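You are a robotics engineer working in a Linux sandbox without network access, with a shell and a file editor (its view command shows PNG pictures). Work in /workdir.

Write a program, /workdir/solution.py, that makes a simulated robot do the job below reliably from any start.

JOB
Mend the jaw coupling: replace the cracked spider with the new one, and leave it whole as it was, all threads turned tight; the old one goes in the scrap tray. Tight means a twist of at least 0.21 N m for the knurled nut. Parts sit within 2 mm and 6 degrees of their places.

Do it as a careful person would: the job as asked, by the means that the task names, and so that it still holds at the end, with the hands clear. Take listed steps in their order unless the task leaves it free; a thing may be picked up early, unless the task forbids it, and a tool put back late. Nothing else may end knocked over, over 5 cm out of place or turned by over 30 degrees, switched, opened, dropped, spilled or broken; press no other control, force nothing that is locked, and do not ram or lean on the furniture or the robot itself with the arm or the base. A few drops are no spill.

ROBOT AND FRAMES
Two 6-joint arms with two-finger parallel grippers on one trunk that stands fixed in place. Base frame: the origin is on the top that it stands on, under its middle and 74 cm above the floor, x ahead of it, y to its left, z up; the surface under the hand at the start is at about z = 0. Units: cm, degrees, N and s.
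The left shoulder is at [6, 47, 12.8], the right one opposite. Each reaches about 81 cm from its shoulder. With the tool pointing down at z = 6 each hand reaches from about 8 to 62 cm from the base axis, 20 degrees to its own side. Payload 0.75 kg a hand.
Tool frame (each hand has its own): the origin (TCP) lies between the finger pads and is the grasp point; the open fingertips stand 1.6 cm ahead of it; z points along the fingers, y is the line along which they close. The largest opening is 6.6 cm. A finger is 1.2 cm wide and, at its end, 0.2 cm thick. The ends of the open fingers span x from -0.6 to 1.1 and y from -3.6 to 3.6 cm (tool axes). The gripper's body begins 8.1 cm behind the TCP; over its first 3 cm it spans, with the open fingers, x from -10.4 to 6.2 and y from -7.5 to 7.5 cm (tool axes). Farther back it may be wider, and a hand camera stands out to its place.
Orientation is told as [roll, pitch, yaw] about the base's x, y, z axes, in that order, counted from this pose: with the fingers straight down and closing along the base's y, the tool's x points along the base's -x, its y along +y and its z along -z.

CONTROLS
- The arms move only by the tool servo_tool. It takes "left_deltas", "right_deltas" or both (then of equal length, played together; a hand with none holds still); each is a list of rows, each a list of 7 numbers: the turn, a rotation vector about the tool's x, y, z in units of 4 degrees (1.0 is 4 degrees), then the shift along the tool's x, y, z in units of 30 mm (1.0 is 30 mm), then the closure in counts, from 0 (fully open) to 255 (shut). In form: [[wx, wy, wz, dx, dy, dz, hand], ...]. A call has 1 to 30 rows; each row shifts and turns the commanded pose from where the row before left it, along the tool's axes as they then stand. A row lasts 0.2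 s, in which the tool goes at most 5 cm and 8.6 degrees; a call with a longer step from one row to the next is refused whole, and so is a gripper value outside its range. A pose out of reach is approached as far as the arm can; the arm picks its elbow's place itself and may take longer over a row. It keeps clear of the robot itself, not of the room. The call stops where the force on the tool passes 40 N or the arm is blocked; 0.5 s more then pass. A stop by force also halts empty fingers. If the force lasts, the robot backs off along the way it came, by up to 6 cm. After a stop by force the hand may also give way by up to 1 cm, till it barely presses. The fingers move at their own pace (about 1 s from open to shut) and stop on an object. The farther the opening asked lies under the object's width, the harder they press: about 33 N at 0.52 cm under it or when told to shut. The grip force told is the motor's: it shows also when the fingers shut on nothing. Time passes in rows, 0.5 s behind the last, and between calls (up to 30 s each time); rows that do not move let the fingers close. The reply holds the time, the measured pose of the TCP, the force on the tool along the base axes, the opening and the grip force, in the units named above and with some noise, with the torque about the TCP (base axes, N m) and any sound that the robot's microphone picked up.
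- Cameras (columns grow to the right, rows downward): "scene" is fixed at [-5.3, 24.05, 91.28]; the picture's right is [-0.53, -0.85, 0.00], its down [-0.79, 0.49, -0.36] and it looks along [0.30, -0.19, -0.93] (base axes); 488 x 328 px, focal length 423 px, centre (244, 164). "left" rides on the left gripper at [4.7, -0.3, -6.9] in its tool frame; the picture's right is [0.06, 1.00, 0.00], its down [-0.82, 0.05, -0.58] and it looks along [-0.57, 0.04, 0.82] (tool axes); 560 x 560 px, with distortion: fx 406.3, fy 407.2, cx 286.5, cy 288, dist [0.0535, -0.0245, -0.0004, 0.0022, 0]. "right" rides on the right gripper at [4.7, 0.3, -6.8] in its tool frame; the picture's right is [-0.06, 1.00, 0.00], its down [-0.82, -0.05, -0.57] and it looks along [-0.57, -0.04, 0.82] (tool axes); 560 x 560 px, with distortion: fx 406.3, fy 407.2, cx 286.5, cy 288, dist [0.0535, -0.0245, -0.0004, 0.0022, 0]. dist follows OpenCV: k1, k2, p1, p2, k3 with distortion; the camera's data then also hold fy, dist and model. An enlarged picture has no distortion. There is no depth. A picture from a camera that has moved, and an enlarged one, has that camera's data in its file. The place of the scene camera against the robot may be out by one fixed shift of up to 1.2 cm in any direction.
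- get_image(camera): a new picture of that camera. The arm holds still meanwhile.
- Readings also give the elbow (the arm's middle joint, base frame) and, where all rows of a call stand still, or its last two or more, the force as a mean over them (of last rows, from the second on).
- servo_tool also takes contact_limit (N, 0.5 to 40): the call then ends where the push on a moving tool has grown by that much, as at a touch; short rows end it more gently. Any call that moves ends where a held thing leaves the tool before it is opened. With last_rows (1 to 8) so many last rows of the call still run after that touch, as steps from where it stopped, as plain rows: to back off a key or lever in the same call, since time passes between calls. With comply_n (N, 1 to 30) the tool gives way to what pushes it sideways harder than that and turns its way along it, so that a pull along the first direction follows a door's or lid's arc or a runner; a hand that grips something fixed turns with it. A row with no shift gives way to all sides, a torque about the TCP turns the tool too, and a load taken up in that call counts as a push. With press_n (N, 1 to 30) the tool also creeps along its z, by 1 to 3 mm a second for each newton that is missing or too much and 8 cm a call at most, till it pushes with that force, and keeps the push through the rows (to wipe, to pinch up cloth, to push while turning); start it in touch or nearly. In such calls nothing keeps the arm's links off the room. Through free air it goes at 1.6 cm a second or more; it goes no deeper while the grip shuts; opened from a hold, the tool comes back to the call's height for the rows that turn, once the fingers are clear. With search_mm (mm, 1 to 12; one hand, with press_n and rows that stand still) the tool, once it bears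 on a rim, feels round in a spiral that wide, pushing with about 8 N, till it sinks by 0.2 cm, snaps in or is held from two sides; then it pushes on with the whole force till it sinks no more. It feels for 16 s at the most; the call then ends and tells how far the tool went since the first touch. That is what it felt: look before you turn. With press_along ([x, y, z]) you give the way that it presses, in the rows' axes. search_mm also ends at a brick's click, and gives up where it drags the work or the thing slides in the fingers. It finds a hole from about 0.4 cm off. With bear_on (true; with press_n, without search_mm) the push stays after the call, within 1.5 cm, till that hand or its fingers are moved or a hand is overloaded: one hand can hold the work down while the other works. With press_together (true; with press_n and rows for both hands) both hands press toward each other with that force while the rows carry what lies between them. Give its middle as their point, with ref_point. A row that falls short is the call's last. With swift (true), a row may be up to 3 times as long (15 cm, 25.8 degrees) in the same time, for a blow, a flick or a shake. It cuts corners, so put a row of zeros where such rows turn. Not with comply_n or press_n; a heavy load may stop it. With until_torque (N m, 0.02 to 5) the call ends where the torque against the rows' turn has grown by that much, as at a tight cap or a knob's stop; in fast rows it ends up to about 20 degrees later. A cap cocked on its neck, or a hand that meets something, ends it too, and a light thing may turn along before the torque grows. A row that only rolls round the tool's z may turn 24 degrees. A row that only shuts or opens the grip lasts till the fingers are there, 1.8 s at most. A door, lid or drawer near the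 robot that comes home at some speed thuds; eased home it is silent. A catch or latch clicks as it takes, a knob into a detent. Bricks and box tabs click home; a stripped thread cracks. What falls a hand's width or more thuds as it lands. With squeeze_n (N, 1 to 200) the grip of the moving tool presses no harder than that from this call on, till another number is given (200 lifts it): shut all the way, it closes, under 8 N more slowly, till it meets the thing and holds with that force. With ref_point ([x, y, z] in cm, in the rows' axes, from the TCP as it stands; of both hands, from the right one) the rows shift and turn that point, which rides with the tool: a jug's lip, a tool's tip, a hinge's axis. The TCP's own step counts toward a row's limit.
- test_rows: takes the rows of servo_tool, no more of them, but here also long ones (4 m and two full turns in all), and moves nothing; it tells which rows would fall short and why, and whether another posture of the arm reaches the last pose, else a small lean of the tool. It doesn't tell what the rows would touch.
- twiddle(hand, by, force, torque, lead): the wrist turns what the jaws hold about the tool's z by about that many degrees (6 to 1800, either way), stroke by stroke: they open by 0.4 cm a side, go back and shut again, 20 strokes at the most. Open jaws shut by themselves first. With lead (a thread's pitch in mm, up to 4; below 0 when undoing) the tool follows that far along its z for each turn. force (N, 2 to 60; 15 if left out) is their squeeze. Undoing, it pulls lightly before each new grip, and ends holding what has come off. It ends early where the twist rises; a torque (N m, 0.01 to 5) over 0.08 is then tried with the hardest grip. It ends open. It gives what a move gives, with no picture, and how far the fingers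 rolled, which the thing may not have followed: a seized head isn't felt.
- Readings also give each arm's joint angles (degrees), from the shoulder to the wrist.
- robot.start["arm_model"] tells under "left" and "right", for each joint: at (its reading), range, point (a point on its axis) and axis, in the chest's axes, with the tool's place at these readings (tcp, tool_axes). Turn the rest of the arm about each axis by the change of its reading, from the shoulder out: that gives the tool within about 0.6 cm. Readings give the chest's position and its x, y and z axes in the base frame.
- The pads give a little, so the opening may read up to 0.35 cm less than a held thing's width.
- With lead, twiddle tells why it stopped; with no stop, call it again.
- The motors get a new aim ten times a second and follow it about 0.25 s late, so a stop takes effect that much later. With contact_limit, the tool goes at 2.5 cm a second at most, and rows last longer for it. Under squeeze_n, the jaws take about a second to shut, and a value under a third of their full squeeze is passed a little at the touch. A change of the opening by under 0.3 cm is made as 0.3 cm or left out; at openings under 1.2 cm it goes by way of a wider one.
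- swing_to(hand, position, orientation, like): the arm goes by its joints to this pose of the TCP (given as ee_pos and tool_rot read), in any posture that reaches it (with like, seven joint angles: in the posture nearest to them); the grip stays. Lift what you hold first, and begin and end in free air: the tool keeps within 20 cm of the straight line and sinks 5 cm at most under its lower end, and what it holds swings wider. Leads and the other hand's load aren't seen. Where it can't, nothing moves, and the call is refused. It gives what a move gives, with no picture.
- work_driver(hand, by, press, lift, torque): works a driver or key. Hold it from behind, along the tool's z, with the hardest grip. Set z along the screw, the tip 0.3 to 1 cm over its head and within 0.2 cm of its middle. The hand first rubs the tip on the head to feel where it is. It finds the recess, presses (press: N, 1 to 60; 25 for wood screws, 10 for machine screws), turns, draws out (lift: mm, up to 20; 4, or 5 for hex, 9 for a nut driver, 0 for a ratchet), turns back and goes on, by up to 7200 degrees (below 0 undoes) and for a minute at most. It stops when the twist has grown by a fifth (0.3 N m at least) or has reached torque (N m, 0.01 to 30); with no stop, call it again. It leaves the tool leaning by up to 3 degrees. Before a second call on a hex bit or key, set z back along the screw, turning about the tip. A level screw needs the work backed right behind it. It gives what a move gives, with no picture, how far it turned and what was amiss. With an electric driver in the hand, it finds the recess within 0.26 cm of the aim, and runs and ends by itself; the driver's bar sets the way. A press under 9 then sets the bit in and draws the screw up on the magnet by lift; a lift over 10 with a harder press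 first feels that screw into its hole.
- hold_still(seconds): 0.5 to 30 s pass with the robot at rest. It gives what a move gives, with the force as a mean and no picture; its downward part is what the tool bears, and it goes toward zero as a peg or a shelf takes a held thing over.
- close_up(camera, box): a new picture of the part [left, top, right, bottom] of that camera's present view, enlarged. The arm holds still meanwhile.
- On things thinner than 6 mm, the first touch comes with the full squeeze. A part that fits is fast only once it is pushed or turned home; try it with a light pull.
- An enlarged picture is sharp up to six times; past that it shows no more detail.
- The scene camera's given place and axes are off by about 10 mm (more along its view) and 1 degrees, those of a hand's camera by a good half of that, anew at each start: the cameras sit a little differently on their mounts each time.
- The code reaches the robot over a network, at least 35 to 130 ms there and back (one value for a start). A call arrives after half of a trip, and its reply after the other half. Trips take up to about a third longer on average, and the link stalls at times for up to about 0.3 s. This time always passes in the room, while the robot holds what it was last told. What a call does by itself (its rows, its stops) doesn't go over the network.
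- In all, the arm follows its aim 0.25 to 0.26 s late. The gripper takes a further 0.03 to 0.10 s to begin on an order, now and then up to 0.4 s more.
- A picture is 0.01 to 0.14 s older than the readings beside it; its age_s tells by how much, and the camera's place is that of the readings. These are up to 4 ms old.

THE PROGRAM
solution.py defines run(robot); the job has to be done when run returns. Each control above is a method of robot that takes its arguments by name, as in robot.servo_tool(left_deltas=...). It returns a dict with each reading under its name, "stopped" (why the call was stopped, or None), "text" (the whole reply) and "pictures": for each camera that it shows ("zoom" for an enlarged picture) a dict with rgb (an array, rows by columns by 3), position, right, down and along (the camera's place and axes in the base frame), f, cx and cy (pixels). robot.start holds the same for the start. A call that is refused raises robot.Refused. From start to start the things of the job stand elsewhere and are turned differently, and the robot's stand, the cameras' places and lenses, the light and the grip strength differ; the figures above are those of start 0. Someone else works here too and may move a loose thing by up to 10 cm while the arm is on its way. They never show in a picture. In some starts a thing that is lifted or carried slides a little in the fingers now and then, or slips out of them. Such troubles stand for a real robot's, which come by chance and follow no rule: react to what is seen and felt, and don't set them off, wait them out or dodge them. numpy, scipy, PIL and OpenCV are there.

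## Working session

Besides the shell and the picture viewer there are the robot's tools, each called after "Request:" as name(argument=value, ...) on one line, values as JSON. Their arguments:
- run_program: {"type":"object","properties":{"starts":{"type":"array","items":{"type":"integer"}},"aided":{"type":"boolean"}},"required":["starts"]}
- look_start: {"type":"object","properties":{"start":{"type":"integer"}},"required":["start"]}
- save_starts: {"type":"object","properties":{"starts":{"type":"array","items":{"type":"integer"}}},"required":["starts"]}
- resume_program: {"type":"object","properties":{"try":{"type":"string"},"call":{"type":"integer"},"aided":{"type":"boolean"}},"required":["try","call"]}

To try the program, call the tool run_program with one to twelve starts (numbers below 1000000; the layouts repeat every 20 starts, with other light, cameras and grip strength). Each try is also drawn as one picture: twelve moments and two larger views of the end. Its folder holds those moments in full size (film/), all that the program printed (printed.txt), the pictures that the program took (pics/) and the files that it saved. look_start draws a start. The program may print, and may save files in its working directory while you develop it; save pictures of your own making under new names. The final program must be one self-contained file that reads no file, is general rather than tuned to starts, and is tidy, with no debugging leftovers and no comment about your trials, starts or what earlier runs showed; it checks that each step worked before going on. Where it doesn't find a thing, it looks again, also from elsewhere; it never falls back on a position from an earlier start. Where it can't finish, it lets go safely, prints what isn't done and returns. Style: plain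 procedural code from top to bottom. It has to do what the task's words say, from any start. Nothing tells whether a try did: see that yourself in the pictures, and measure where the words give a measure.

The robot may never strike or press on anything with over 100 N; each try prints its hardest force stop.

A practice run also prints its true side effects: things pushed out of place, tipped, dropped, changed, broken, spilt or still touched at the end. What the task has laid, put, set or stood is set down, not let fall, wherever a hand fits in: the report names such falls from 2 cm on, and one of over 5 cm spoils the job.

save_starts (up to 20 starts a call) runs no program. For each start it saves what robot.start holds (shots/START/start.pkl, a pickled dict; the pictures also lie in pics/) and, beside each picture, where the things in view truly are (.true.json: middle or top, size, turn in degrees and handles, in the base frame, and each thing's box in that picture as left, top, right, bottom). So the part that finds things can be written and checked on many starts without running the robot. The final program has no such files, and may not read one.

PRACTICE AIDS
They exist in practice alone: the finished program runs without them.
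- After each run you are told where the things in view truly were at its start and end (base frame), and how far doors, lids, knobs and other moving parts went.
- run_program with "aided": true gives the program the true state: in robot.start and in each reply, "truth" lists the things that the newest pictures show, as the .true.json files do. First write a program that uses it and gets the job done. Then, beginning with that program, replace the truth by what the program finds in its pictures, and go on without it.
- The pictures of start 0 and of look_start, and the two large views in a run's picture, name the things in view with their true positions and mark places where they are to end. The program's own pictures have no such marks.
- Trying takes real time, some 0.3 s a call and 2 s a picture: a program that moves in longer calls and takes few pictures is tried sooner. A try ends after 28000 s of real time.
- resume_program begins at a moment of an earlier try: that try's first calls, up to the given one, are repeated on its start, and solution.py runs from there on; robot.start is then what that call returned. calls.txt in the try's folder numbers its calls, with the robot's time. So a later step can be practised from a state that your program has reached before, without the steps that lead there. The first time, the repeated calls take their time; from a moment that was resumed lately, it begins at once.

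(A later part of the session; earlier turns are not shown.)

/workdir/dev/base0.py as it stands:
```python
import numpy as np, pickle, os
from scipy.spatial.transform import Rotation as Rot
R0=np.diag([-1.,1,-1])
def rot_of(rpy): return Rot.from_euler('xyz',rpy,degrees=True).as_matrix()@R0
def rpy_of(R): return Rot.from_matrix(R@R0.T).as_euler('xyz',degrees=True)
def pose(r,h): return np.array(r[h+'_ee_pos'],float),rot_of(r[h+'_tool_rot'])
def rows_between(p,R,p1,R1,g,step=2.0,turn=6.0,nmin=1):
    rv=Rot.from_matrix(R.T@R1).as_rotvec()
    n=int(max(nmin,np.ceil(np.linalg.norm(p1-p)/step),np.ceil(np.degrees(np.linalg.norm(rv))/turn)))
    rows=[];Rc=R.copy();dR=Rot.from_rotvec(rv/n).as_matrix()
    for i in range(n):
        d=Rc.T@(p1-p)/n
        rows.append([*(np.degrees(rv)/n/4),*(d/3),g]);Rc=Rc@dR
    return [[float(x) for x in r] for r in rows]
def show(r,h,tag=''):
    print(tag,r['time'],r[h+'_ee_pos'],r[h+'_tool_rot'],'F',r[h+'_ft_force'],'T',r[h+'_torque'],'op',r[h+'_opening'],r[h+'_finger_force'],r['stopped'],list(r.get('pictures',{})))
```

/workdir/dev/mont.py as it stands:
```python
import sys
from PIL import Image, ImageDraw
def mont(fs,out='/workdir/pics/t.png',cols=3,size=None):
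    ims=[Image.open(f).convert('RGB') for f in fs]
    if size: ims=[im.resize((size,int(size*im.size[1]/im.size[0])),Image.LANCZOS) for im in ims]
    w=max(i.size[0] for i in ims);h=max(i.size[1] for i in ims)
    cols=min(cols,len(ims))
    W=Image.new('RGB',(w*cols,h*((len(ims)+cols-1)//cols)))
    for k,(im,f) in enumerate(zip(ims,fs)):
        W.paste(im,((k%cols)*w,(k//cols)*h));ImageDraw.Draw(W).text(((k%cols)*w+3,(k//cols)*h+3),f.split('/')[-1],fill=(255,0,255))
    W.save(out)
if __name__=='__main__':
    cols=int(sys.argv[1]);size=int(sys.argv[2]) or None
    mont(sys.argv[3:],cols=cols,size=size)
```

```bash
cd /workdir; cat runs/005_start6/printed.txt | cut -c1-200
```

```text
mv 2.2 cmd [ 29. -10.  22.] err [ 0.   -0.29  0.08] [-0.2  0.   0. ] F [-0.9, -2.0, -0.5] [58.0, 14.8, 0.0, 71.8, -0.1, 93.5, 58.0] []
hold 4.0 cmd [ 29. -10.  22.] err [ 0.03 -0.19  0.  ] [-0.1 -0.1 -0. ] F [-0.7, -2.9, -0.8] [58.0, 14.9, 0.0, 71.8, -0.1, 93.3, 58.0] []
mv 5.2 cmd [ 29. -10.  16.] err [0.19 0.01 0.36] [ 0.2 -0.3 -0.1] F [0.5, -0.4, 0.3] [58.0, 15.6, 0.0, 81.7, -0.1, 82.4, 58.0] []
hold 7.0 cmd [ 29. -10.  16.] err [0.2  0.01 0.25] [ 0.2 -0.4 -0.1] F [0.9, 0.7, 0.6] [58.0, 15.6, 0.0, 81.8, -0.2, 82.2, 58.0] []
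ax0  1 7.8 cmd [ 29.15 -10.    16.  ] err [0.04 0.01 0.24] [ 0.2 -0.3 -0.1] F [-0.2, -1.4, 1.0] [58.0, 15.6, 0.0, 81.8, -0.2, 82.2, 58.0] []
ax0  1 8.7 cmd [ 29.3 -10.   16. ] err [-0.12  0.    0.16] [ 0.1 -0.3 -0.1] F [-0.7, -1.5, 0.7] [58.0, 15.7, 0.0, 81.8, -0.2, 82.3, 58.0] []
ax0  1 9.5 cmd [ 29.45 -10.    16.  ] err [-0.26 -0.02  0.1 ] [-0.1 -0.2 -0.1] F [-0.7, -2.9, -0.5] [58.0, 15.8, 0.0, 81.8, -0.2, 82.4, 58.0] []
ax0  1 10.3 cmd [ 29.6 -10.   16. ] err [-0.37  0.02 -0.09] [-0.3 -0.1 -0. ] F [-1.9, -3.1, -0.6] [58.0, 16.2, 0.0, 81.7, -0.2, 82.4, 57.9] []
ax0 -1 11.1 cmd [ 29.45 -10.    16.  ] err [-0.21  0.02 -0.09] [-0.3 -0.1 -0. ] F [-0.7, -1.6, -0.5] [58.0, 16.2, 0.0, 81.6, -0.2, 82.4, 57.9] []
ax0 -1 11.9 cmd [ 29.3 -10.   16. ] err [-0.06  0.03 -0.09] [-0.3 -0.1 -0. ] F [-0.5, -1.3, -1.3] [58.0, 16.2, 0.0, 81.6, -0.2, 82.4, 57.9] []
ax0 -1 12.7 cmd [ 29.15 -10.    16.  ] err [ 0.1   0.03 -0.09] [-0.3 -0.1 -0. ] F [-0.2, -0.7, 0.7] [58.0, 16.2, 0.0, 81.6, -0.2, 82.4, 57.9] []
ax0 -1 13.5 cmd [ 29. -10.  16.] err [ 0.24  0.01 -0.21] [-0.3  0.   0. ] F [0.5, 2.2, 1.3] [58.0, 16.2, 0.0, 81.8, -0.2, 82.3, 57.9] []
ax0 -1 14.3 cmd [ 28.85 -10.    16.  ] err [ 0.3   0.04 -0.27] [-0.4  0.   0. ] F [2.0, 2.9, 0.2] [58.1, 16.2, 0.0, 81.9, -0.2, 82.2, 58.1] []
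ax0 -1 15.1 cmd [ 28.7 -10.   16. ] err [ 0.36  0.08 -0.27] [-0.4  0.   0. ] F [2.0, 1.4, 0.7] [58.2, 16.2, 0.0, 82.0, -0.2, 82.2, 58.2] []
ax0  1 15.9 cmd [ 28.85 -10.    16.  ] err [ 0.2   0.08 -0.27] [-0.4  0.   0. ] F [1.8, 1.7, 1.4] [58.2, 16.2, 0.0, 82.0, -0.2, 82.2, 58.2] []
ax0  1 16.7 cmd [ 29. -10.  16.] err [ 0.05  0.08 -0.27] [-0.4  0.   0. ] F [-0.1, 0.2, 0.3] [58.2, 16.2, 0.0, 82.0, -0.2, 82.2, 58.2] []
ax1  1 17.5 cmd [29.   -9.85 16.  ] err [ 0.05 -0.08 -0.27] [-0.4  0.   0. ] F [-0.5, -0.5, -1.1] [58.2, 16.2, 0.0, 82.0, -0.2, 82.2, 58.2] []
ax1  1 18.4 cmd [29.  -9.7 16. ] err [ 0.07 -0.17 -0.07] [-0.4  0.   0. ] F [-2.4, -2.1, -1.0] [58.2, 16.2, 0.0, 81.6, -0.2, 82.6, 58.2] []
ax1  1 19.2 cmd [29.   -9.55 16.  ] err [ 0.17 -0.19 -0.05] [-0.3  0.  -0.1] F [-2.7, -2.3, -0.9] [58.2, 16.5, 0.0, 81.1, -0.2, 82.7, 58.3] []
ax1  1 20.0 cmd [29.  -9.4 16. ] err [ 0.07 -0.26 -0.07] [-0.3 -0.1 -0.1] F [-1.9, -2.0, -0.4] [58.4, 16.5, 0.0, 81.0, -0.2, 82.7, 58.4] []
ax1 -1 20.8 cmd [29.   -9.55 16.  ] err [ 0.11 -0.06 -0.08] [-0.3 -0.1 -0.1] F [-0.3, -0.7, -0.2] [58.4, 16.7, 0.0, 80.9, -0.2, 82.7, 58.4] []
ax1 -1 21.6 cmd [29.  -9.7 16. ] err [ 0.11  0.1  -0.09] [-0.3 -0.1 -0.1] F [0.2, 1.1, 0.7] [58.4, 16.7, 0.0, 80.9, -0.2, 82.6, 58.4] []
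ax1 -1 22.4 cmd [29.   -9.85 16.  ] err [ 0.1   0.22 -0.16] [-0.3 -0.1 -0.1] F [0.9, 1.1, -0.2] [58.4, 16.7, 0.0, 81.0, -0.2, 82.6, 58.4] []
ax1 -1 23.2 cmd [ 29. -10.  16.] err [ 0.    0.25 -0.42] [-0.6  0.1 -0.1] F [0.8, 2.6, 1.3] [58.4, 16.6, 0.0, 81.5, -0.2, 82.4, 58.4] []
ax1 -1 24.0 cmd [ 29.   -10.15  16.  ] err [-0.06  0.26 -0.62] [-0.8  0.2  0. ] F [2.6, 3.5, 0.2] [58.4, 16.6, 0.0, 82.1, -0.2, 82.2, 58.4] []
ax1 -1 24.8 cmd [ 29.  -10.3  16. ] err [-0.11  0.23 -0.58] [-0.8  0.2  0. ] F [1.1, 3.5, 0.5] [58.3, 16.2, 0.0, 82.5, -0.2, 82.1, 58.3] []
ax1  1 25.6 cmd [ 29.   -10.15  16.  ] err [-0.12  0.05 -0.58] [-0.8  0.3  0. ] F [0.6, 1.0, -1.0] [58.3, 16.2, 0.0, 82.6, -0.2, 82.1, 58.3] []
ax1  1 26.4 cmd [ 29. -10.  16.] err [-0.12 -0.1  -0.57] [-0.8  0.2  0. ] F [0.5, -0.1, -1.1] [58.3, 16.2, 0.0, 82.6, -0.2, 82.1, 58.3] []
ax2  1 27.2 cmd [ 29.   -10.    16.15] err [-0.09 -0.04 -0.54] [-0.7  0.2  0. ] F [-1.0, -0.9, -0.8] [58.3, 16.2, 0.0, 82.2, -0.2, 82.4, 58.3] []
ax2  1 28.1 cmd [ 29.  -10.   16.3] err [-0.1  -0.05 -0.54] [-0.8  0.2  0. ] F [-1.2, -0.9, -2.1] [58.3, 16.2, 0.0, 81.9, -0.2, 82.8, 58.3] []
ax2  1 28.9 cmd [ 29.   -10.    16.45] err [-0.11 -0.03 -0.6 ] [-0.9  0.3  0. ] F [-0.9, -1.3, -0.9] [58.3, 16.1, 0.0, 81.8, -0.2, 83.0, 58.3] []
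ax2  1 29.7 cmd [ 29.  -10.   16.6] err [-0.06  0.01 -0.49] [-0.8  0.2  0. ] F [-0.8, -1.6, -2.0] [58.3, 16.1, 0.0, 81.3, -0.2, 83.3, 58.3] []
ax2 -1 30.5 cmd [ 29.   -10.    16.45] err [-0.06  0.02 -0.33] [-0.8  0.2  0. ] F [0.2, 0.8, -0.3] [58.3, 16.1, 0.0, 81.3, -0.2, 83.3, 58.3] []
ax2 -1 31.3 cmd [ 29.  -10.   16.3] err [-0.02  0.08 -0.19] [-0.5  0.1  0. ] F [0.7, 1.0, 0.3] [58.3, 16.1, 0.0, 81.3, -0.2, 83.1, 58.3] []
ax2 -1 32.1 cmd [ 29.   -10.    16.15] err [ 0.05  0.15 -0.05] [-0.3 -0.1 -0. ] F [0.9, 1.0, 1.7] [58.3, 16.1, 0.0, 81.3, -0.2, 82.7, 58.3] []
ax2 -1 32.9 cmd [ 29. -10.  16.] err [ 0.07  0.2  -0.02] [-0.1 -0.2 -0. ] F [1.4, 1.3, 1.2] [58.3, 16.1, 0.0, 81.5, -0.2, 82.4, 58.3] []
ax2 -1 33.8 cmd [ 29.   -10.    15.85] err [0.06 0.22 0.08] [-0.1 -0.2 -0. ] F [1.2, 1.1, 0.6] [58.3, 16.1, 0.0, 81.7, -0.2, 82.2, 58.3] []
ax2 -1 34.6 cmd [ 29.  -10.   15.7] err [0.05 0.2  0.03] [-0.1 -0.2 -0. ] F [0.6, 0.8, 1.3] [58.3, 16.1, 0.0, 82.0, -0.2, 81.8, 58.3] []
ax2  1 35.4 cmd [ 29.   -10.    15.85] err [ 0.04  0.14 -0.18] [-0.3 -0.1 -0. ] F [-0.2, -0.6, 0.0] [58.3, 16.1, 0.0, 82.2, -0.2, 81.8, 58.3] []
ax2  1 36.2 cmd [ 29. -10.  16.] err [ 0.    0.06 -0.35] [-0.4  0.   0. ] F [0.4, -1.1, -1.0] [58.3, 16.1, 0.0, 82.2, -0.2, 82.1, 58.3] []
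big[0, 0, 3] 37.2 cmd [ 29. -10.  19.] err [-0.1  -0.05 -1.19] [-1.3  0.5  0. ] F [0.4, 1.4, -2.0] [58.3, 16.1, 0.0, 78.1, -0.2, 87.2, 58.3] []
big[0, 0, -3] 38.2 cmd [ 29. -10.  16.] err [ 0.01  0.08 -0.16] [-0.3 -0.1 -0. ] F [1.9, 2.6, 0.7] [58.3, 16.1, 0.0, 81.9, -0.2, 82.3, 58.2] []
big[3, 0, 0] 39.3 cmd [ 32. -10.  16.] err [-0.18 -0.06 -0.16] [-0.3 -0.1 -0.2] F [-1.9, -2.1, -1.9] [55.1, 18.9, 0.0, 77.8, -0.2, 83.6, 55.3] []
big[-3, 0, 0] 40.3 cmd [ 29. -10.  16.] err [ 0.16  0.12 -0.69] [-0.9  0.2  0.1] F [2.3, 2.4, 0.9] [58.1, 16.8, 0.0, 81.8, -0.2, 82.3, 58.0] []
big[-3, 0, 0] 41.3 cmd [ 26. -10.  16.] err [ 0.3   0.01 -0.59] [-0.8  0.1  0.1] F [2.3, 3.3, 1.1] [61.4, 13.8, 0.0, 86.1, -0.2, 80.9, 61.3] []
big[3, 0, 0] 42.3 cmd [ 29. -10.  16.] err [-0.07 -0.03 -0.16] [-0.3 -0.1 -0.2] F [-1.8, -2.4, -1.2] [58.3, 15.7, 0.0, 82.5, -0.2, 82.0, 58.4] []
big[0, 3, 0] 43.3 cmd [29. -7. 16.] err [-0.01 -0.17 -0.17] [-0.3 -0.1  0.1] F [-2.8, -3.2, -0.7] [60.1, 20.8, 0.0, 74.8, -0.2, 84.6, 60.0] []
big[0, -3, 0] 44.3 cmd [ 29. -10.  16.] err [ 0.    0.36 -0.58] [-0.9  0.2 -0.2] F [1.1, 2.8, -0.6] [58.5, 17.1, 0.0, 81.3, -0.2, 82.6, 58.6] []
big[0, -3, 0] 45.3 cmd [ 29. -13.  16.] err [ 0.05  0.17 -0.43] [-0.7  0.2 -0.1] F [2.2, 2.5, 0.1] [56.1, 11.8, 0.0, 88.6, -0.2, 80.4, 56.2] []
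big[0, 3, 0] 46.3 cmd [ 29. -10.  16.] err [ 0.15 -0.57  0.06] [-0.3 -0.1 -0. ] F [-1.5, -3.2, -1.1] [57.7, 15.0, 0.0, 83.0, -0.2, 82.2, 57.6] []
slow[0, 0, 3] 48.9 cmd [ 29. -10.  19.] err [ 0.21 -0.19 -0.16] [-0.5  0.  -0.1] F [-1.6, -1.6, -1.6] [57.9, 15.3, 0.0, 77.2, -0.2, 87.8, 57.9] []
slow[0, 0, -3] 51.5 cmd [ 29. -10.  16.] err [0.23 0.07 0.43] [ 0.2 -0.4  0. ] F [0.8, -0.3, 2.6] [58.0, 15.7, 0.0, 81.4, -0.2, 82.5, 58.0] []
slow[3, 0, 0] 54.1 cmd [ 32. -10.  16.] err [-0.17  0.06 -0.11] [-0.3 -0.1 -0.1] F [-2.2, -3.0, -1.6] [55.2, 19.0, 0.0, 77.4, -0.2, 83.8, 55.3] []
slow[-3, 0, 0] 56.8 cmd [ 29. -10.  16.] err [ 0.23  0.16 -0.58] [-0.9  0.3  0. ] F [2.2, 2.5, 0.8] [58.1, 17.0, 0.0, 81.4, -0.2, 82.5, 58.1] []
slow[-3, 0, 0] 59.4 cmd [ 26. -10.  16.] err [ 0.39  0.   -0.53] [-0.8  0.1 -0.1] F [2.5, 3.4, 0.4] [61.3, 13.8, 0.0, 85.9, -0.2, 81.1, 61.3] []
slow[3, 0, 0] 62.0 cmd [ 29. -10.  16.] err [-0.31  0.07 -0.04] [-0.3 -0.1 -0. ] F [-1.0, -2.4, -0.7] [58.7, 15.7, 0.0, 82.3, -0.2, 82.2, 58.7] []
slow[0, 3, 0] 64.6 cmd [29. -7. 16.] err [ 0.15 -0.3  -0.11] [-0.3 -0.1 -0. ] F [-1.6, -2.6, -1.0] [59.9, 20.8, 0.0, 74.7, -0.2, 84.8, 59.9] []
slow[0, -3, 0] 67.2 cmd [ 29. -10.  16.] err [-0.14  0.24 -0.55] [-0.9  0.2  0. ] F [2.1, 4.5, 0.8] [58.6, 16.7, 0.0, 81.7, -0.2, 82.5, 58.6] []
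slow[0, -3, 0] 69.8 cmd [ 29. -13.  16.] err [-0.1   0.28 -0.56] [-0.7  0.2  0. ] F [0.8, 2.5, 0.0] [56.4, 11.8, 0.0, 88.8, -0.2, 80.1, 56.4] []
slow[0, 3, 0] 72.4 cmd [ 29. -10.  16.] err [ 0.1  -0.21 -0.03] [-0.3 -0.1 -0. ] F [-2.0, -2.3, -1.0] [58.0, 15.6, 0.0, 82.4, -0.2, 82.2, 58.0] []
```

```bash
cd /workdir; python3 dev/mont.py 5 380 $(for i in 0 1 2 3 4 5 6 7 8 9; do echo shots/$i/pics/000_right.png; done) $(for i in 0 1 2 3 4 5 6 7 8 9; do echo shots/$i/pics/000_left.png; done); python3 -c "
import pickle,numpy as np,sys
exec(open('dev/base0.py').read())
for i in range(20):
    d=pickle.load(open(f'shots/{i}/start.pkl','rb'))
    s=''
    for h in ('left','right'):
        p,R=pose(d,h);c=d['pictures'][h]
        s+=f\"{np.round(R.T@(c['position']-p),2)} {np.round(R.T@c['along'],3)} {np.round(R.T@c['right'],3)} {c['f']} {c['cx']} {c['cy']} {c['rgb'].shape[:2]} | \"
    if i<6: print(i,s,c['dist'])
"
```

```text
0 [ 4.65 -0.4  -6.74] [-0.575  0.036  0.817] [ 0.059  0.998 -0.002] 406.3 286.5 288.0 (560, 560) | [ 4.75  0.3  -6.86] [-0.574 -0.035  0.818] [-0.061  0.998 -0.   ] 406.3 286.5 288.0 (560, 560) |  [ 0.0535 -0.0245 -0.0004  0.0022  0.    ]
1 [ 4.78 -0.38 -6.74] [-0.575  0.033  0.817] [0.059 0.998 0.002] 406.3 286.5 288.0 (560, 560) | [ 4.71  0.31 -6.89] [-0.575 -0.036  0.817] [-0.06   0.998  0.002] 406.3 286.5 288.0 (560, 560) |  [ 0.0535 -0.0245 -0.0004  0.0022  0.    ]
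2 [ 4.59 -0.22 -6.73] [-0.574  0.034  0.818] [0.06  0.998 0.001] 406.3 286.5 288.0 (560, 560) | [ 4.71  0.28 -6.87] [-0.573 -0.034  0.819] [-0.059  0.998  0.   ] 406.3 286.5 288.0 (560, 560) |  [ 0.0535 -0.0245 -0.0004  0.0022  0.    ]
3 [ 4.63 -0.33 -6.74] [-0.574  0.034  0.818] [ 0.06   0.998 -0.   ] 406.3 286.5 288.0 (560, 560) | [ 4.7   0.32 -6.89] [-0.574 -0.034  0.818] [-0.06   0.998 -0.   ] 406.3 286.5 288.0 (560, 560) |  [ 0.0535 -0.0245 -0.0004  0.0022  0.    ]
4 [ 4.75 -0.35 -6.79] [-0.574  0.034  0.818] [0.06  0.998 0.001] 406.3 286.5 288.0 (560, 560) | [ 4.68  0.29 -6.86] [-0.574 -0.034  0.818] [-0.059  0.998  0.   ] 406.3 286.5 288.0 (560, 560) |  [ 0.0535 -0.0245 -0.0004  0.0022  0.    ]
5 [ 4.76 -0.22 -6.74] [-0.572  0.035  0.819] [ 0.06   0.998 -0.001] 406.3 286.5 288.0 (560, 560) | [ 4.68  0.24 -6.87] [-0.574 -0.033  0.819] [-0.06   0.998 -0.002] 406.3 286.5 288.0 (560, 560) |  [ 0.0535 -0.0245 -0.0004  0.0022  0.    ]
```

View /workdir/pics/t.png

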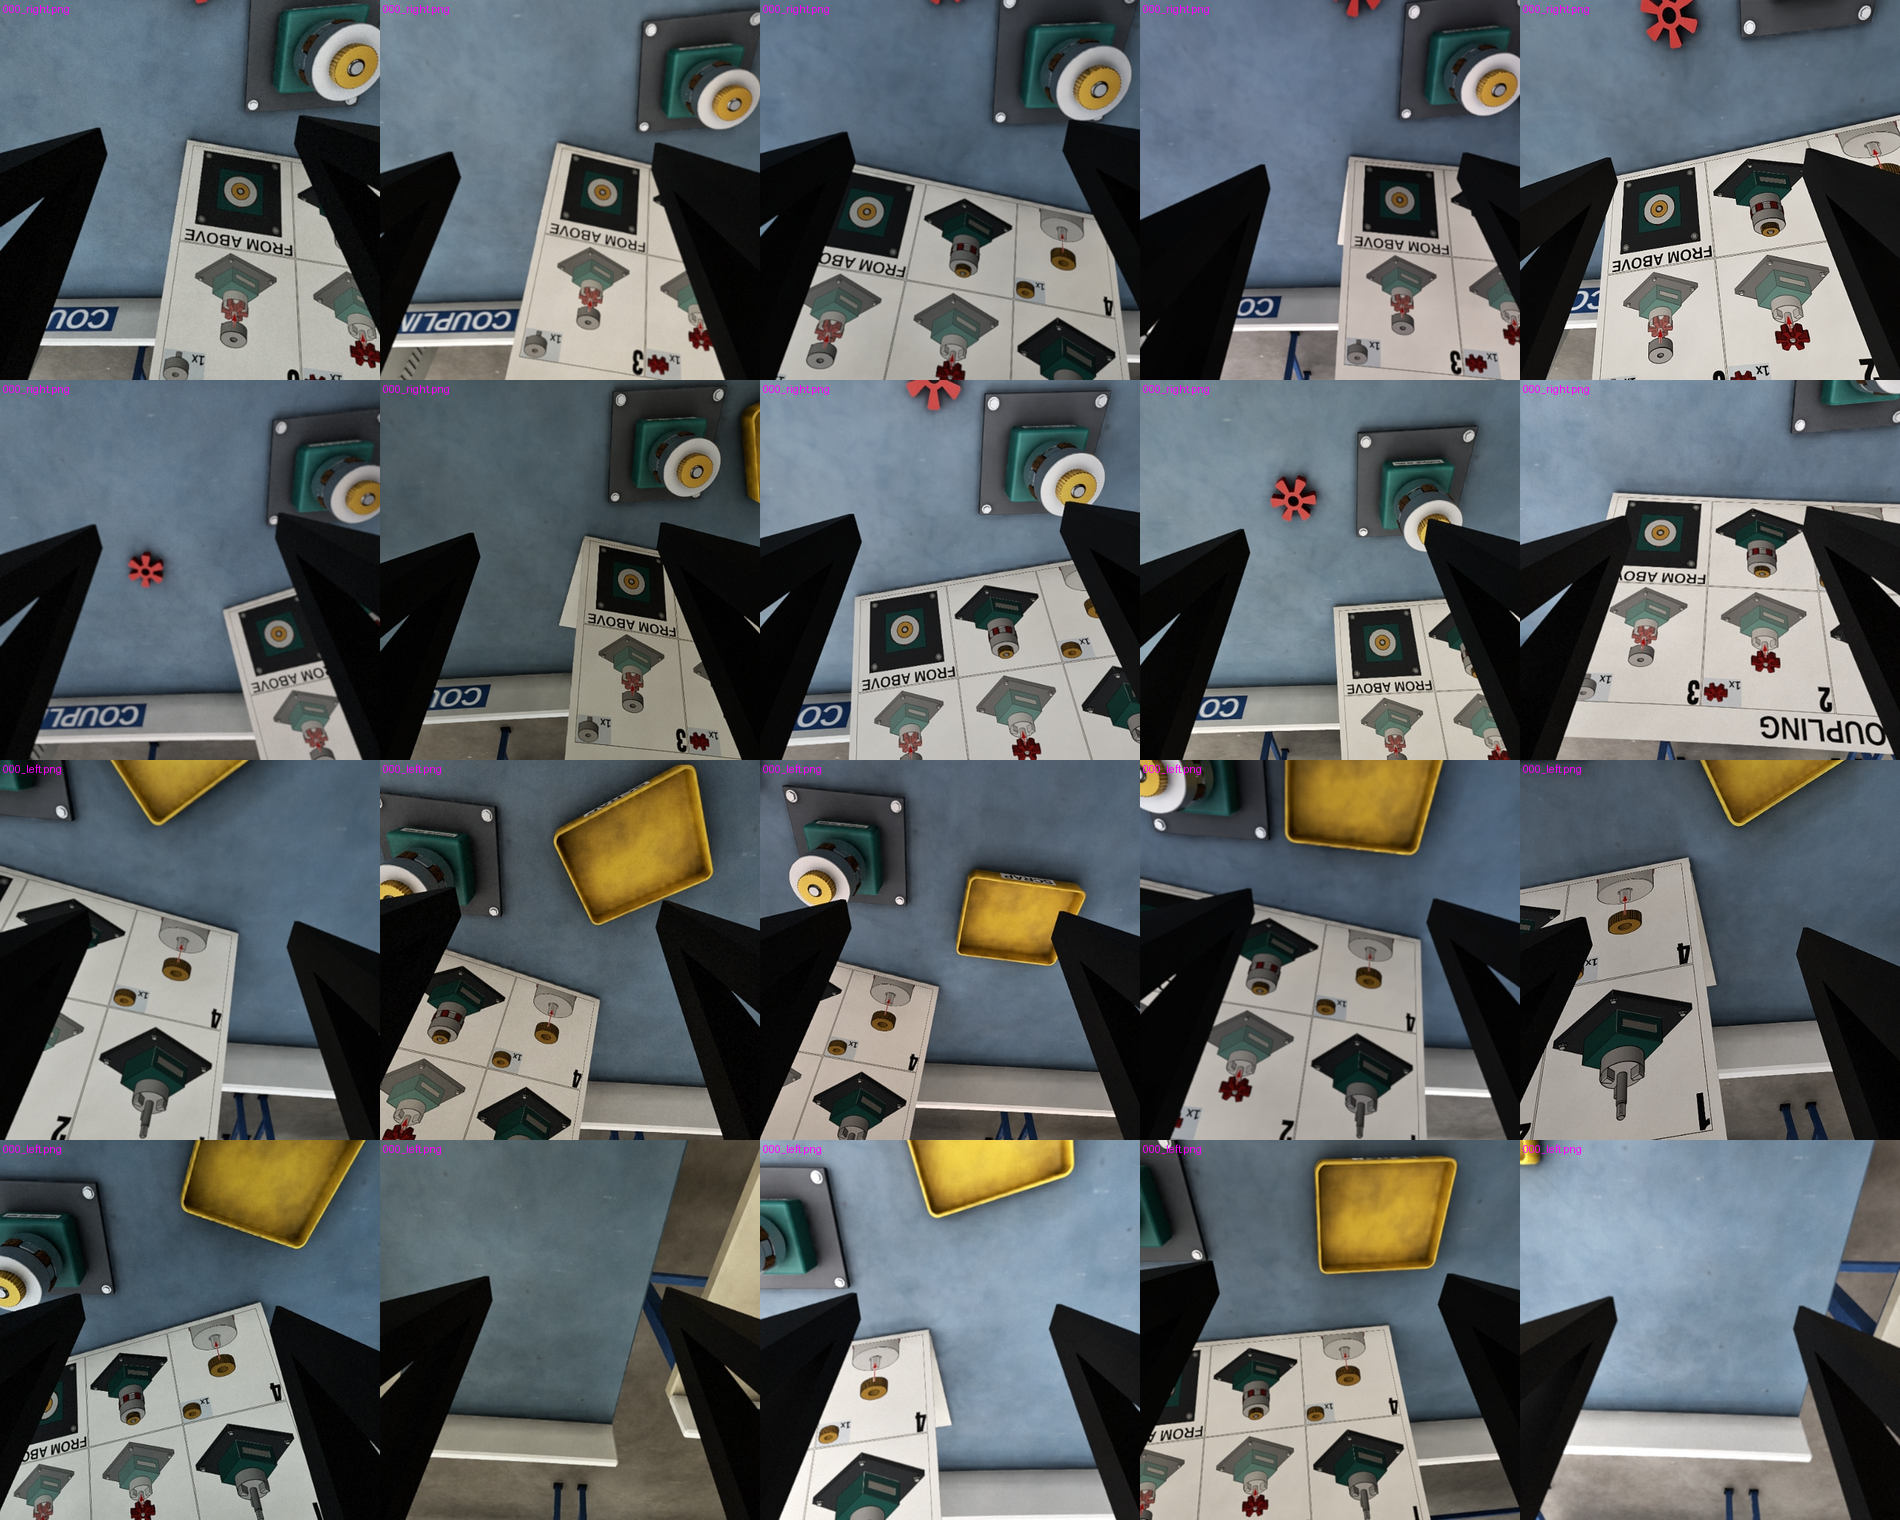

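```bash
cd /workdir; cat >> dev/base0.py <<'EOF'
class Arm:
    def __init__(s,robot,h):
        s.robot=robot;s.h=h;s.r=robot.start;s.cp,s.cR=pose(s.r,h);s.g=0
    def go(s,p1=None,R1=None,g=None,tag=None,extra=0,step=2.0,turn=6.0,**kw):
        p1=s.cp if p1 is None else np.array(p1,float);R1=s.cR if R1 is None else R1
        if g is not None: s.g=g
        rows=rows_between(s.cp,s.cR,p1,R1,s.g,step=step,turn=turn)+[[0,0,0,0,0,0,s.g]]*extra
        for i in range(0,len(rows),30):
            r=s.robot.servo_tool(**{s.h+'_deltas':rows[i:i+30]},**kw)
        s.cp,s.cR=p1,R1;s.r=r;h=s.h
        p,R=pose(r,h)
        if tag: print(tag,r['time'],'cmd',np.round(s.cp,2),'err',np.round(p-s.cp,2),np.round(np.degrees(Rot.from_matrix(R@s.cR.T).as_rotvec()),1),'F',r[h+'_ft_force'],'op',r[h+'_opening'],r['stopped'],extra_text(r))
        return r
def extra_text(r):
    return [l for l in r['text'].split('\n') if not l.startswith(('left_','right_','time','chest','left joints','right joints'))]
REC=[]
def snap(robot,arm,box=None,tag=''):
    r=robot.get_image(camera=arm.h) if box is None else robot.close_up(camera=arm.h,box=box)
    pic=list(r['pictures'].values())[0]
    REC.append(dict(tag=tag,h=arm.h,pic=pic,r={k:v for k,v in arm.r.items() if k not in('pictures','text','truth','arm_model')},truth=r.get('truth')))
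    return pic
def save(): pickle.dump(REC,open('rec.pkl','wb'))
def Rw(r=0,p=0,y=0): return rot_of([r,p,y])
EOF
cat dev/base0.py > solution.py; cat >> solution.py <<'EOF'
def run(robot):
    a=Arm(robot,'right')
    a.go([30,-35,15],Rw(0,25,0),tag='mv')
    for g in (0,60,120,180,255):
        a.go(g=g,extra=6,tag='g')
        snap(robot,a,tag=f'fing{g}')
        if g in(0,120,255): snap(robot,a,box=[100,80,480,460],tag=f'fingz{g}')
    a.go([30,-25,22],R0,g=0,tag='mv')
    c=np.array([29,-10,0.])
    for d,rpy in (([0,0,22],(0,0,0)),([-4,0,20],(0,0,0)),([-8,0,18],(0,0,0)),([-6,-6,18],(0,0,45)),([0,-8,18],(0,0,90)),([0,0,18],(0,0,90)),([0,0,18],(0,0,45)),([0,0,18],(0,0,0)),([0,0,18],(0,0,-45)),([0,0,18],(0,0,-90)),([0,0,18],(0,0,0)),([0,0,15],(0,0,0)),([0,0,20],(0,20,0)),([0,-9,18],(0,0,90)),([0,-9,9],(30,0,90))):
        a.go(c+d,Rw(*rpy),tag='view',extra=2)
        snap(robot,a,tag='view')
    snap(robot,a,box=[140,60,420,340],tag='viewz')
    a.go(c+[0,-12,20],Rw(0,0,90),tag='view',extra=2)
    save()
EOF
```

```text
(no output)
```

Request:
run_program(starts=[6])

```text
start 6: the program ran to its end; ended at 57 s after 47 calls; force stops 0; side effects: none; picture: runs/006_start6/film.png
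truly, at the start (base frame, cm): new spider middle [15.5, -22.0, 0.8], turned 64.0 degrees; upper coupling hub middle [29.0, -10.0, 9.4], turned -90.0 degrees; knurled nut middle [29.0, -10.0, 11.7], turned -90.0 degrees; cracked spider middle [29.0, -10.0, 8.2], turned -90.0 degrees; scrap top [27.8, 8.1, 0.4], turned -68.0 degrees; leaflet middle [55.4, -2.2, 13.3], turned -105.0 degrees; scrap tray middle [27.8, 8.1, 1.5], turned -68.0 degrees
truly, at the end (base frame, cm): new spider middle [15.5, -22.0, 0.8], turned 64.0 degrees; upper coupling hub middle [29.0, -10.0, 9.4], turned -90.0 degrees; knurled nut middle [29.0, -10.0, 11.7], turned -90.0 degrees; cracked spider middle [29.0, -10.0, 8.2], turned -90.0 degrees; scrap top [27.8, 8.1, 0.4], turned -68.0 degrees; leaflet middle [55.4, -2.2, 13.3], turned -105.0 degrees; scrap tray middle [27.8, 8.1, 1.5], turned -68.0 degrees
mv 2.8 cmd [ 30. -35.  15.] err [0.17 0.14 0.28] [ 0.5 -0.4  0.1] F [0.5, 0.5, 1.3] op 6.6 None []
g 4.8 cmd [ 30. -35.  15.] err [0.17 0.07 0.2 ] [ 0.5 -0.2  0.1] F [-0.7, 0.1, 0.9] op 6.6 None []
g 7.2 cmd [ 30. -35.  15.] err [0.17 0.07 0.17] [ 0.5 -0.2  0.1] F [1.0, -0.1, 1.1] op 4.99 None []
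g 9.6 cmd [ 30. -35.  15.] err [0.21 0.07 0.12] [ 0.6 -0.2  0.3] F [0.3, 0.8, 0.6] op 3.5 None []
g 12.0 cmd [ 30. -35.  15.] err [0.21 0.06 0.09] [ 0.5 -0.2  0.1] F [-0.1, 0.8, 0.9] op 1.89 None []
g 14.3 cmd [ 30. -35.  15.] err [0.21 0.03 0.07] [ 0.5 -0.2  0.2] F [0.8, -0.8, -0.9] op 0.0 None []
mv 16.5 cmd [ 30. -25.  22.] err [-0.05 -0.09 -0.53] [-0.5  1.3  0.2] F [0.0, 0.0, -1.3] op 6.6 None []
view 19.1 cmd [ 29. -10.  22.] err [ 0.04 -0.23  0.06] [-0.3  0.1  0. ] F [-0.7, -3.0, -1.1] op 6.6 None []
view 20.8 cmd [ 25. -10.  20.] err [ 0.12  0.28 -0.6 ] [-0.7  0.2  0. ] F [1.9, 3.8, 0.8] op 6.6 None []
view 22.6 cmd [ 21. -10.  18.] err [ 0.08  0.2  -0.52] [-0.7  0.1  0. ] F [1.8, 3.6, 1.0] op 6.6 None []
view 25.3 cmd [ 23. -16.  18.] err [ 0.14  0.23 -0.25] [-0.6  0.  -0.3] F [0.0, 0.6, -0.6] op 6.6 None []
view 28.0 cmd [ 29. -18.  18.] err [-0.03 -0.01 -0.05] [ 0.   0.2 -0.2] F [-1.1, -1.9, -1.0] op 6.6 None []
view 29.9 cmd [ 29. -10.  18.] err [ 0.2  -0.15 -0.04] [-0.2  0.1 -0.1] F [-0.7, -2.4, -0.4] op 6.6 None []
view 32.6 cmd [ 29. -10.  18.] err [ 0.18 -0.02 -0.05] [-0.2 -0.1  0.2] F [-0.8, -1.3, -0.8] op 6.6 None []
view 35.3 cmd [ 29. -10.  18.] err [ 0.2   0.09 -0.04] [ 0.  -0.1  0.2] F [0.1, 0.4, 0.3] op 6.6 None []
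view 38.1 cmd [ 29. -10.  18.] err [ 0.17  0.08 -0.06] [-0.1 -0.1  0.4] F [-0.3, 0.4, 0.7] op 6.6 None []
view 40.8 cmd [ 29. -10.  18.] err [ 0.19 -0.01 -0.05] [-0.3 -0.1  0.2] F [0.2, 0.0, 1.1] op 6.6 None []
view 44.9 cmd [ 29. -10.  18.] err [ 0.1  -0.01 -0.13] [-0.5  0.2 -0.3] F [-0.9, -3.1, -0.2] op 6.6 None []
view 46.4 cmd [ 29. -10.  15.] err [0.25 0.22 0.32] [-0.  -0.1 -0.2] F [1.2, 0.3, 1.5] op 6.6 None []
view 48.3 cmd [ 29. -10.  20.] err [-0.07  0.04 -0.11] [-0.3 -0.1 -0.1] F [-2.6, -2.9, -1.5] op 6.6 None []
view 52.6 cmd [ 29. -19.  18.] err [ 0.04  0.27 -0.37] [-0.3  0.3 -0.2] F [1.6, 1.4, 0.5] op 6.6 None []
view 54.8 cmd [ 29. -19.   9.] err [-0.12  0.13  0.09] [-0.1 -0.1 -0.2] F [-1.8, -1.7, -0.4] op 6.6 None []
view 57.2 cmd [ 29. -22.  20.] err [ 0.22  0.16 -0.07] [-0.2  0.6 -0.1] F [2.3, 1.7, 0.8] op 6.6 None []
```

```bash
cd /workdir; ls runs/006_start6/pics/*.png | tr '\n' ' '; python3 dev/mont.py 4 480 $(ls runs/006_start6/pics/*.png | sed -n '4,11p'); cp pics/t.png pics/t2.png;  python3 dev/mont.py 4 480 $(ls runs/006_start6/pics/*.png | sed -n '12,30p')
```

```text
runs/006_start6/pics/000_left.png runs/006_start6/pics/000_right.png runs/006_start6/pics/000_scene.png runs/006_start6/pics/003_right.png runs/006_start6/pics/004_zoom.png runs/006_start6/pics/007_right.png runs/006_start6/pics/009_right.png runs/006_start6/pics/010_zoom.png runs/006_start6/pics/013_right.png runs/006_start6/pics/015_right.png runs/006_start6/pics/016_zoom.png runs/006_start6/pics/020_right.png runs/006_start6/pics/022_right.png runs/006_start6/pics/024_right.png runs/006_start6/pics/027_right.png runs/006_start6/pics/029_right.png runs/006_start6/pics/031_right.png runs/006_start6/pics/034_right.png runs/006_start6/pics/036_right.png runs/006_start6/pics/039_right.png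 runs/006_start6/pics/041_right.png runs/006_start6/pics/044_right.png runs/006_start6/pics/046_right.png runs/006_start6/pics/048_right.png runs/006_start6/pics/051_right.png runs/006_start6/pics/053_right.png runs/006_start6/pics/054_zoom.png 
```

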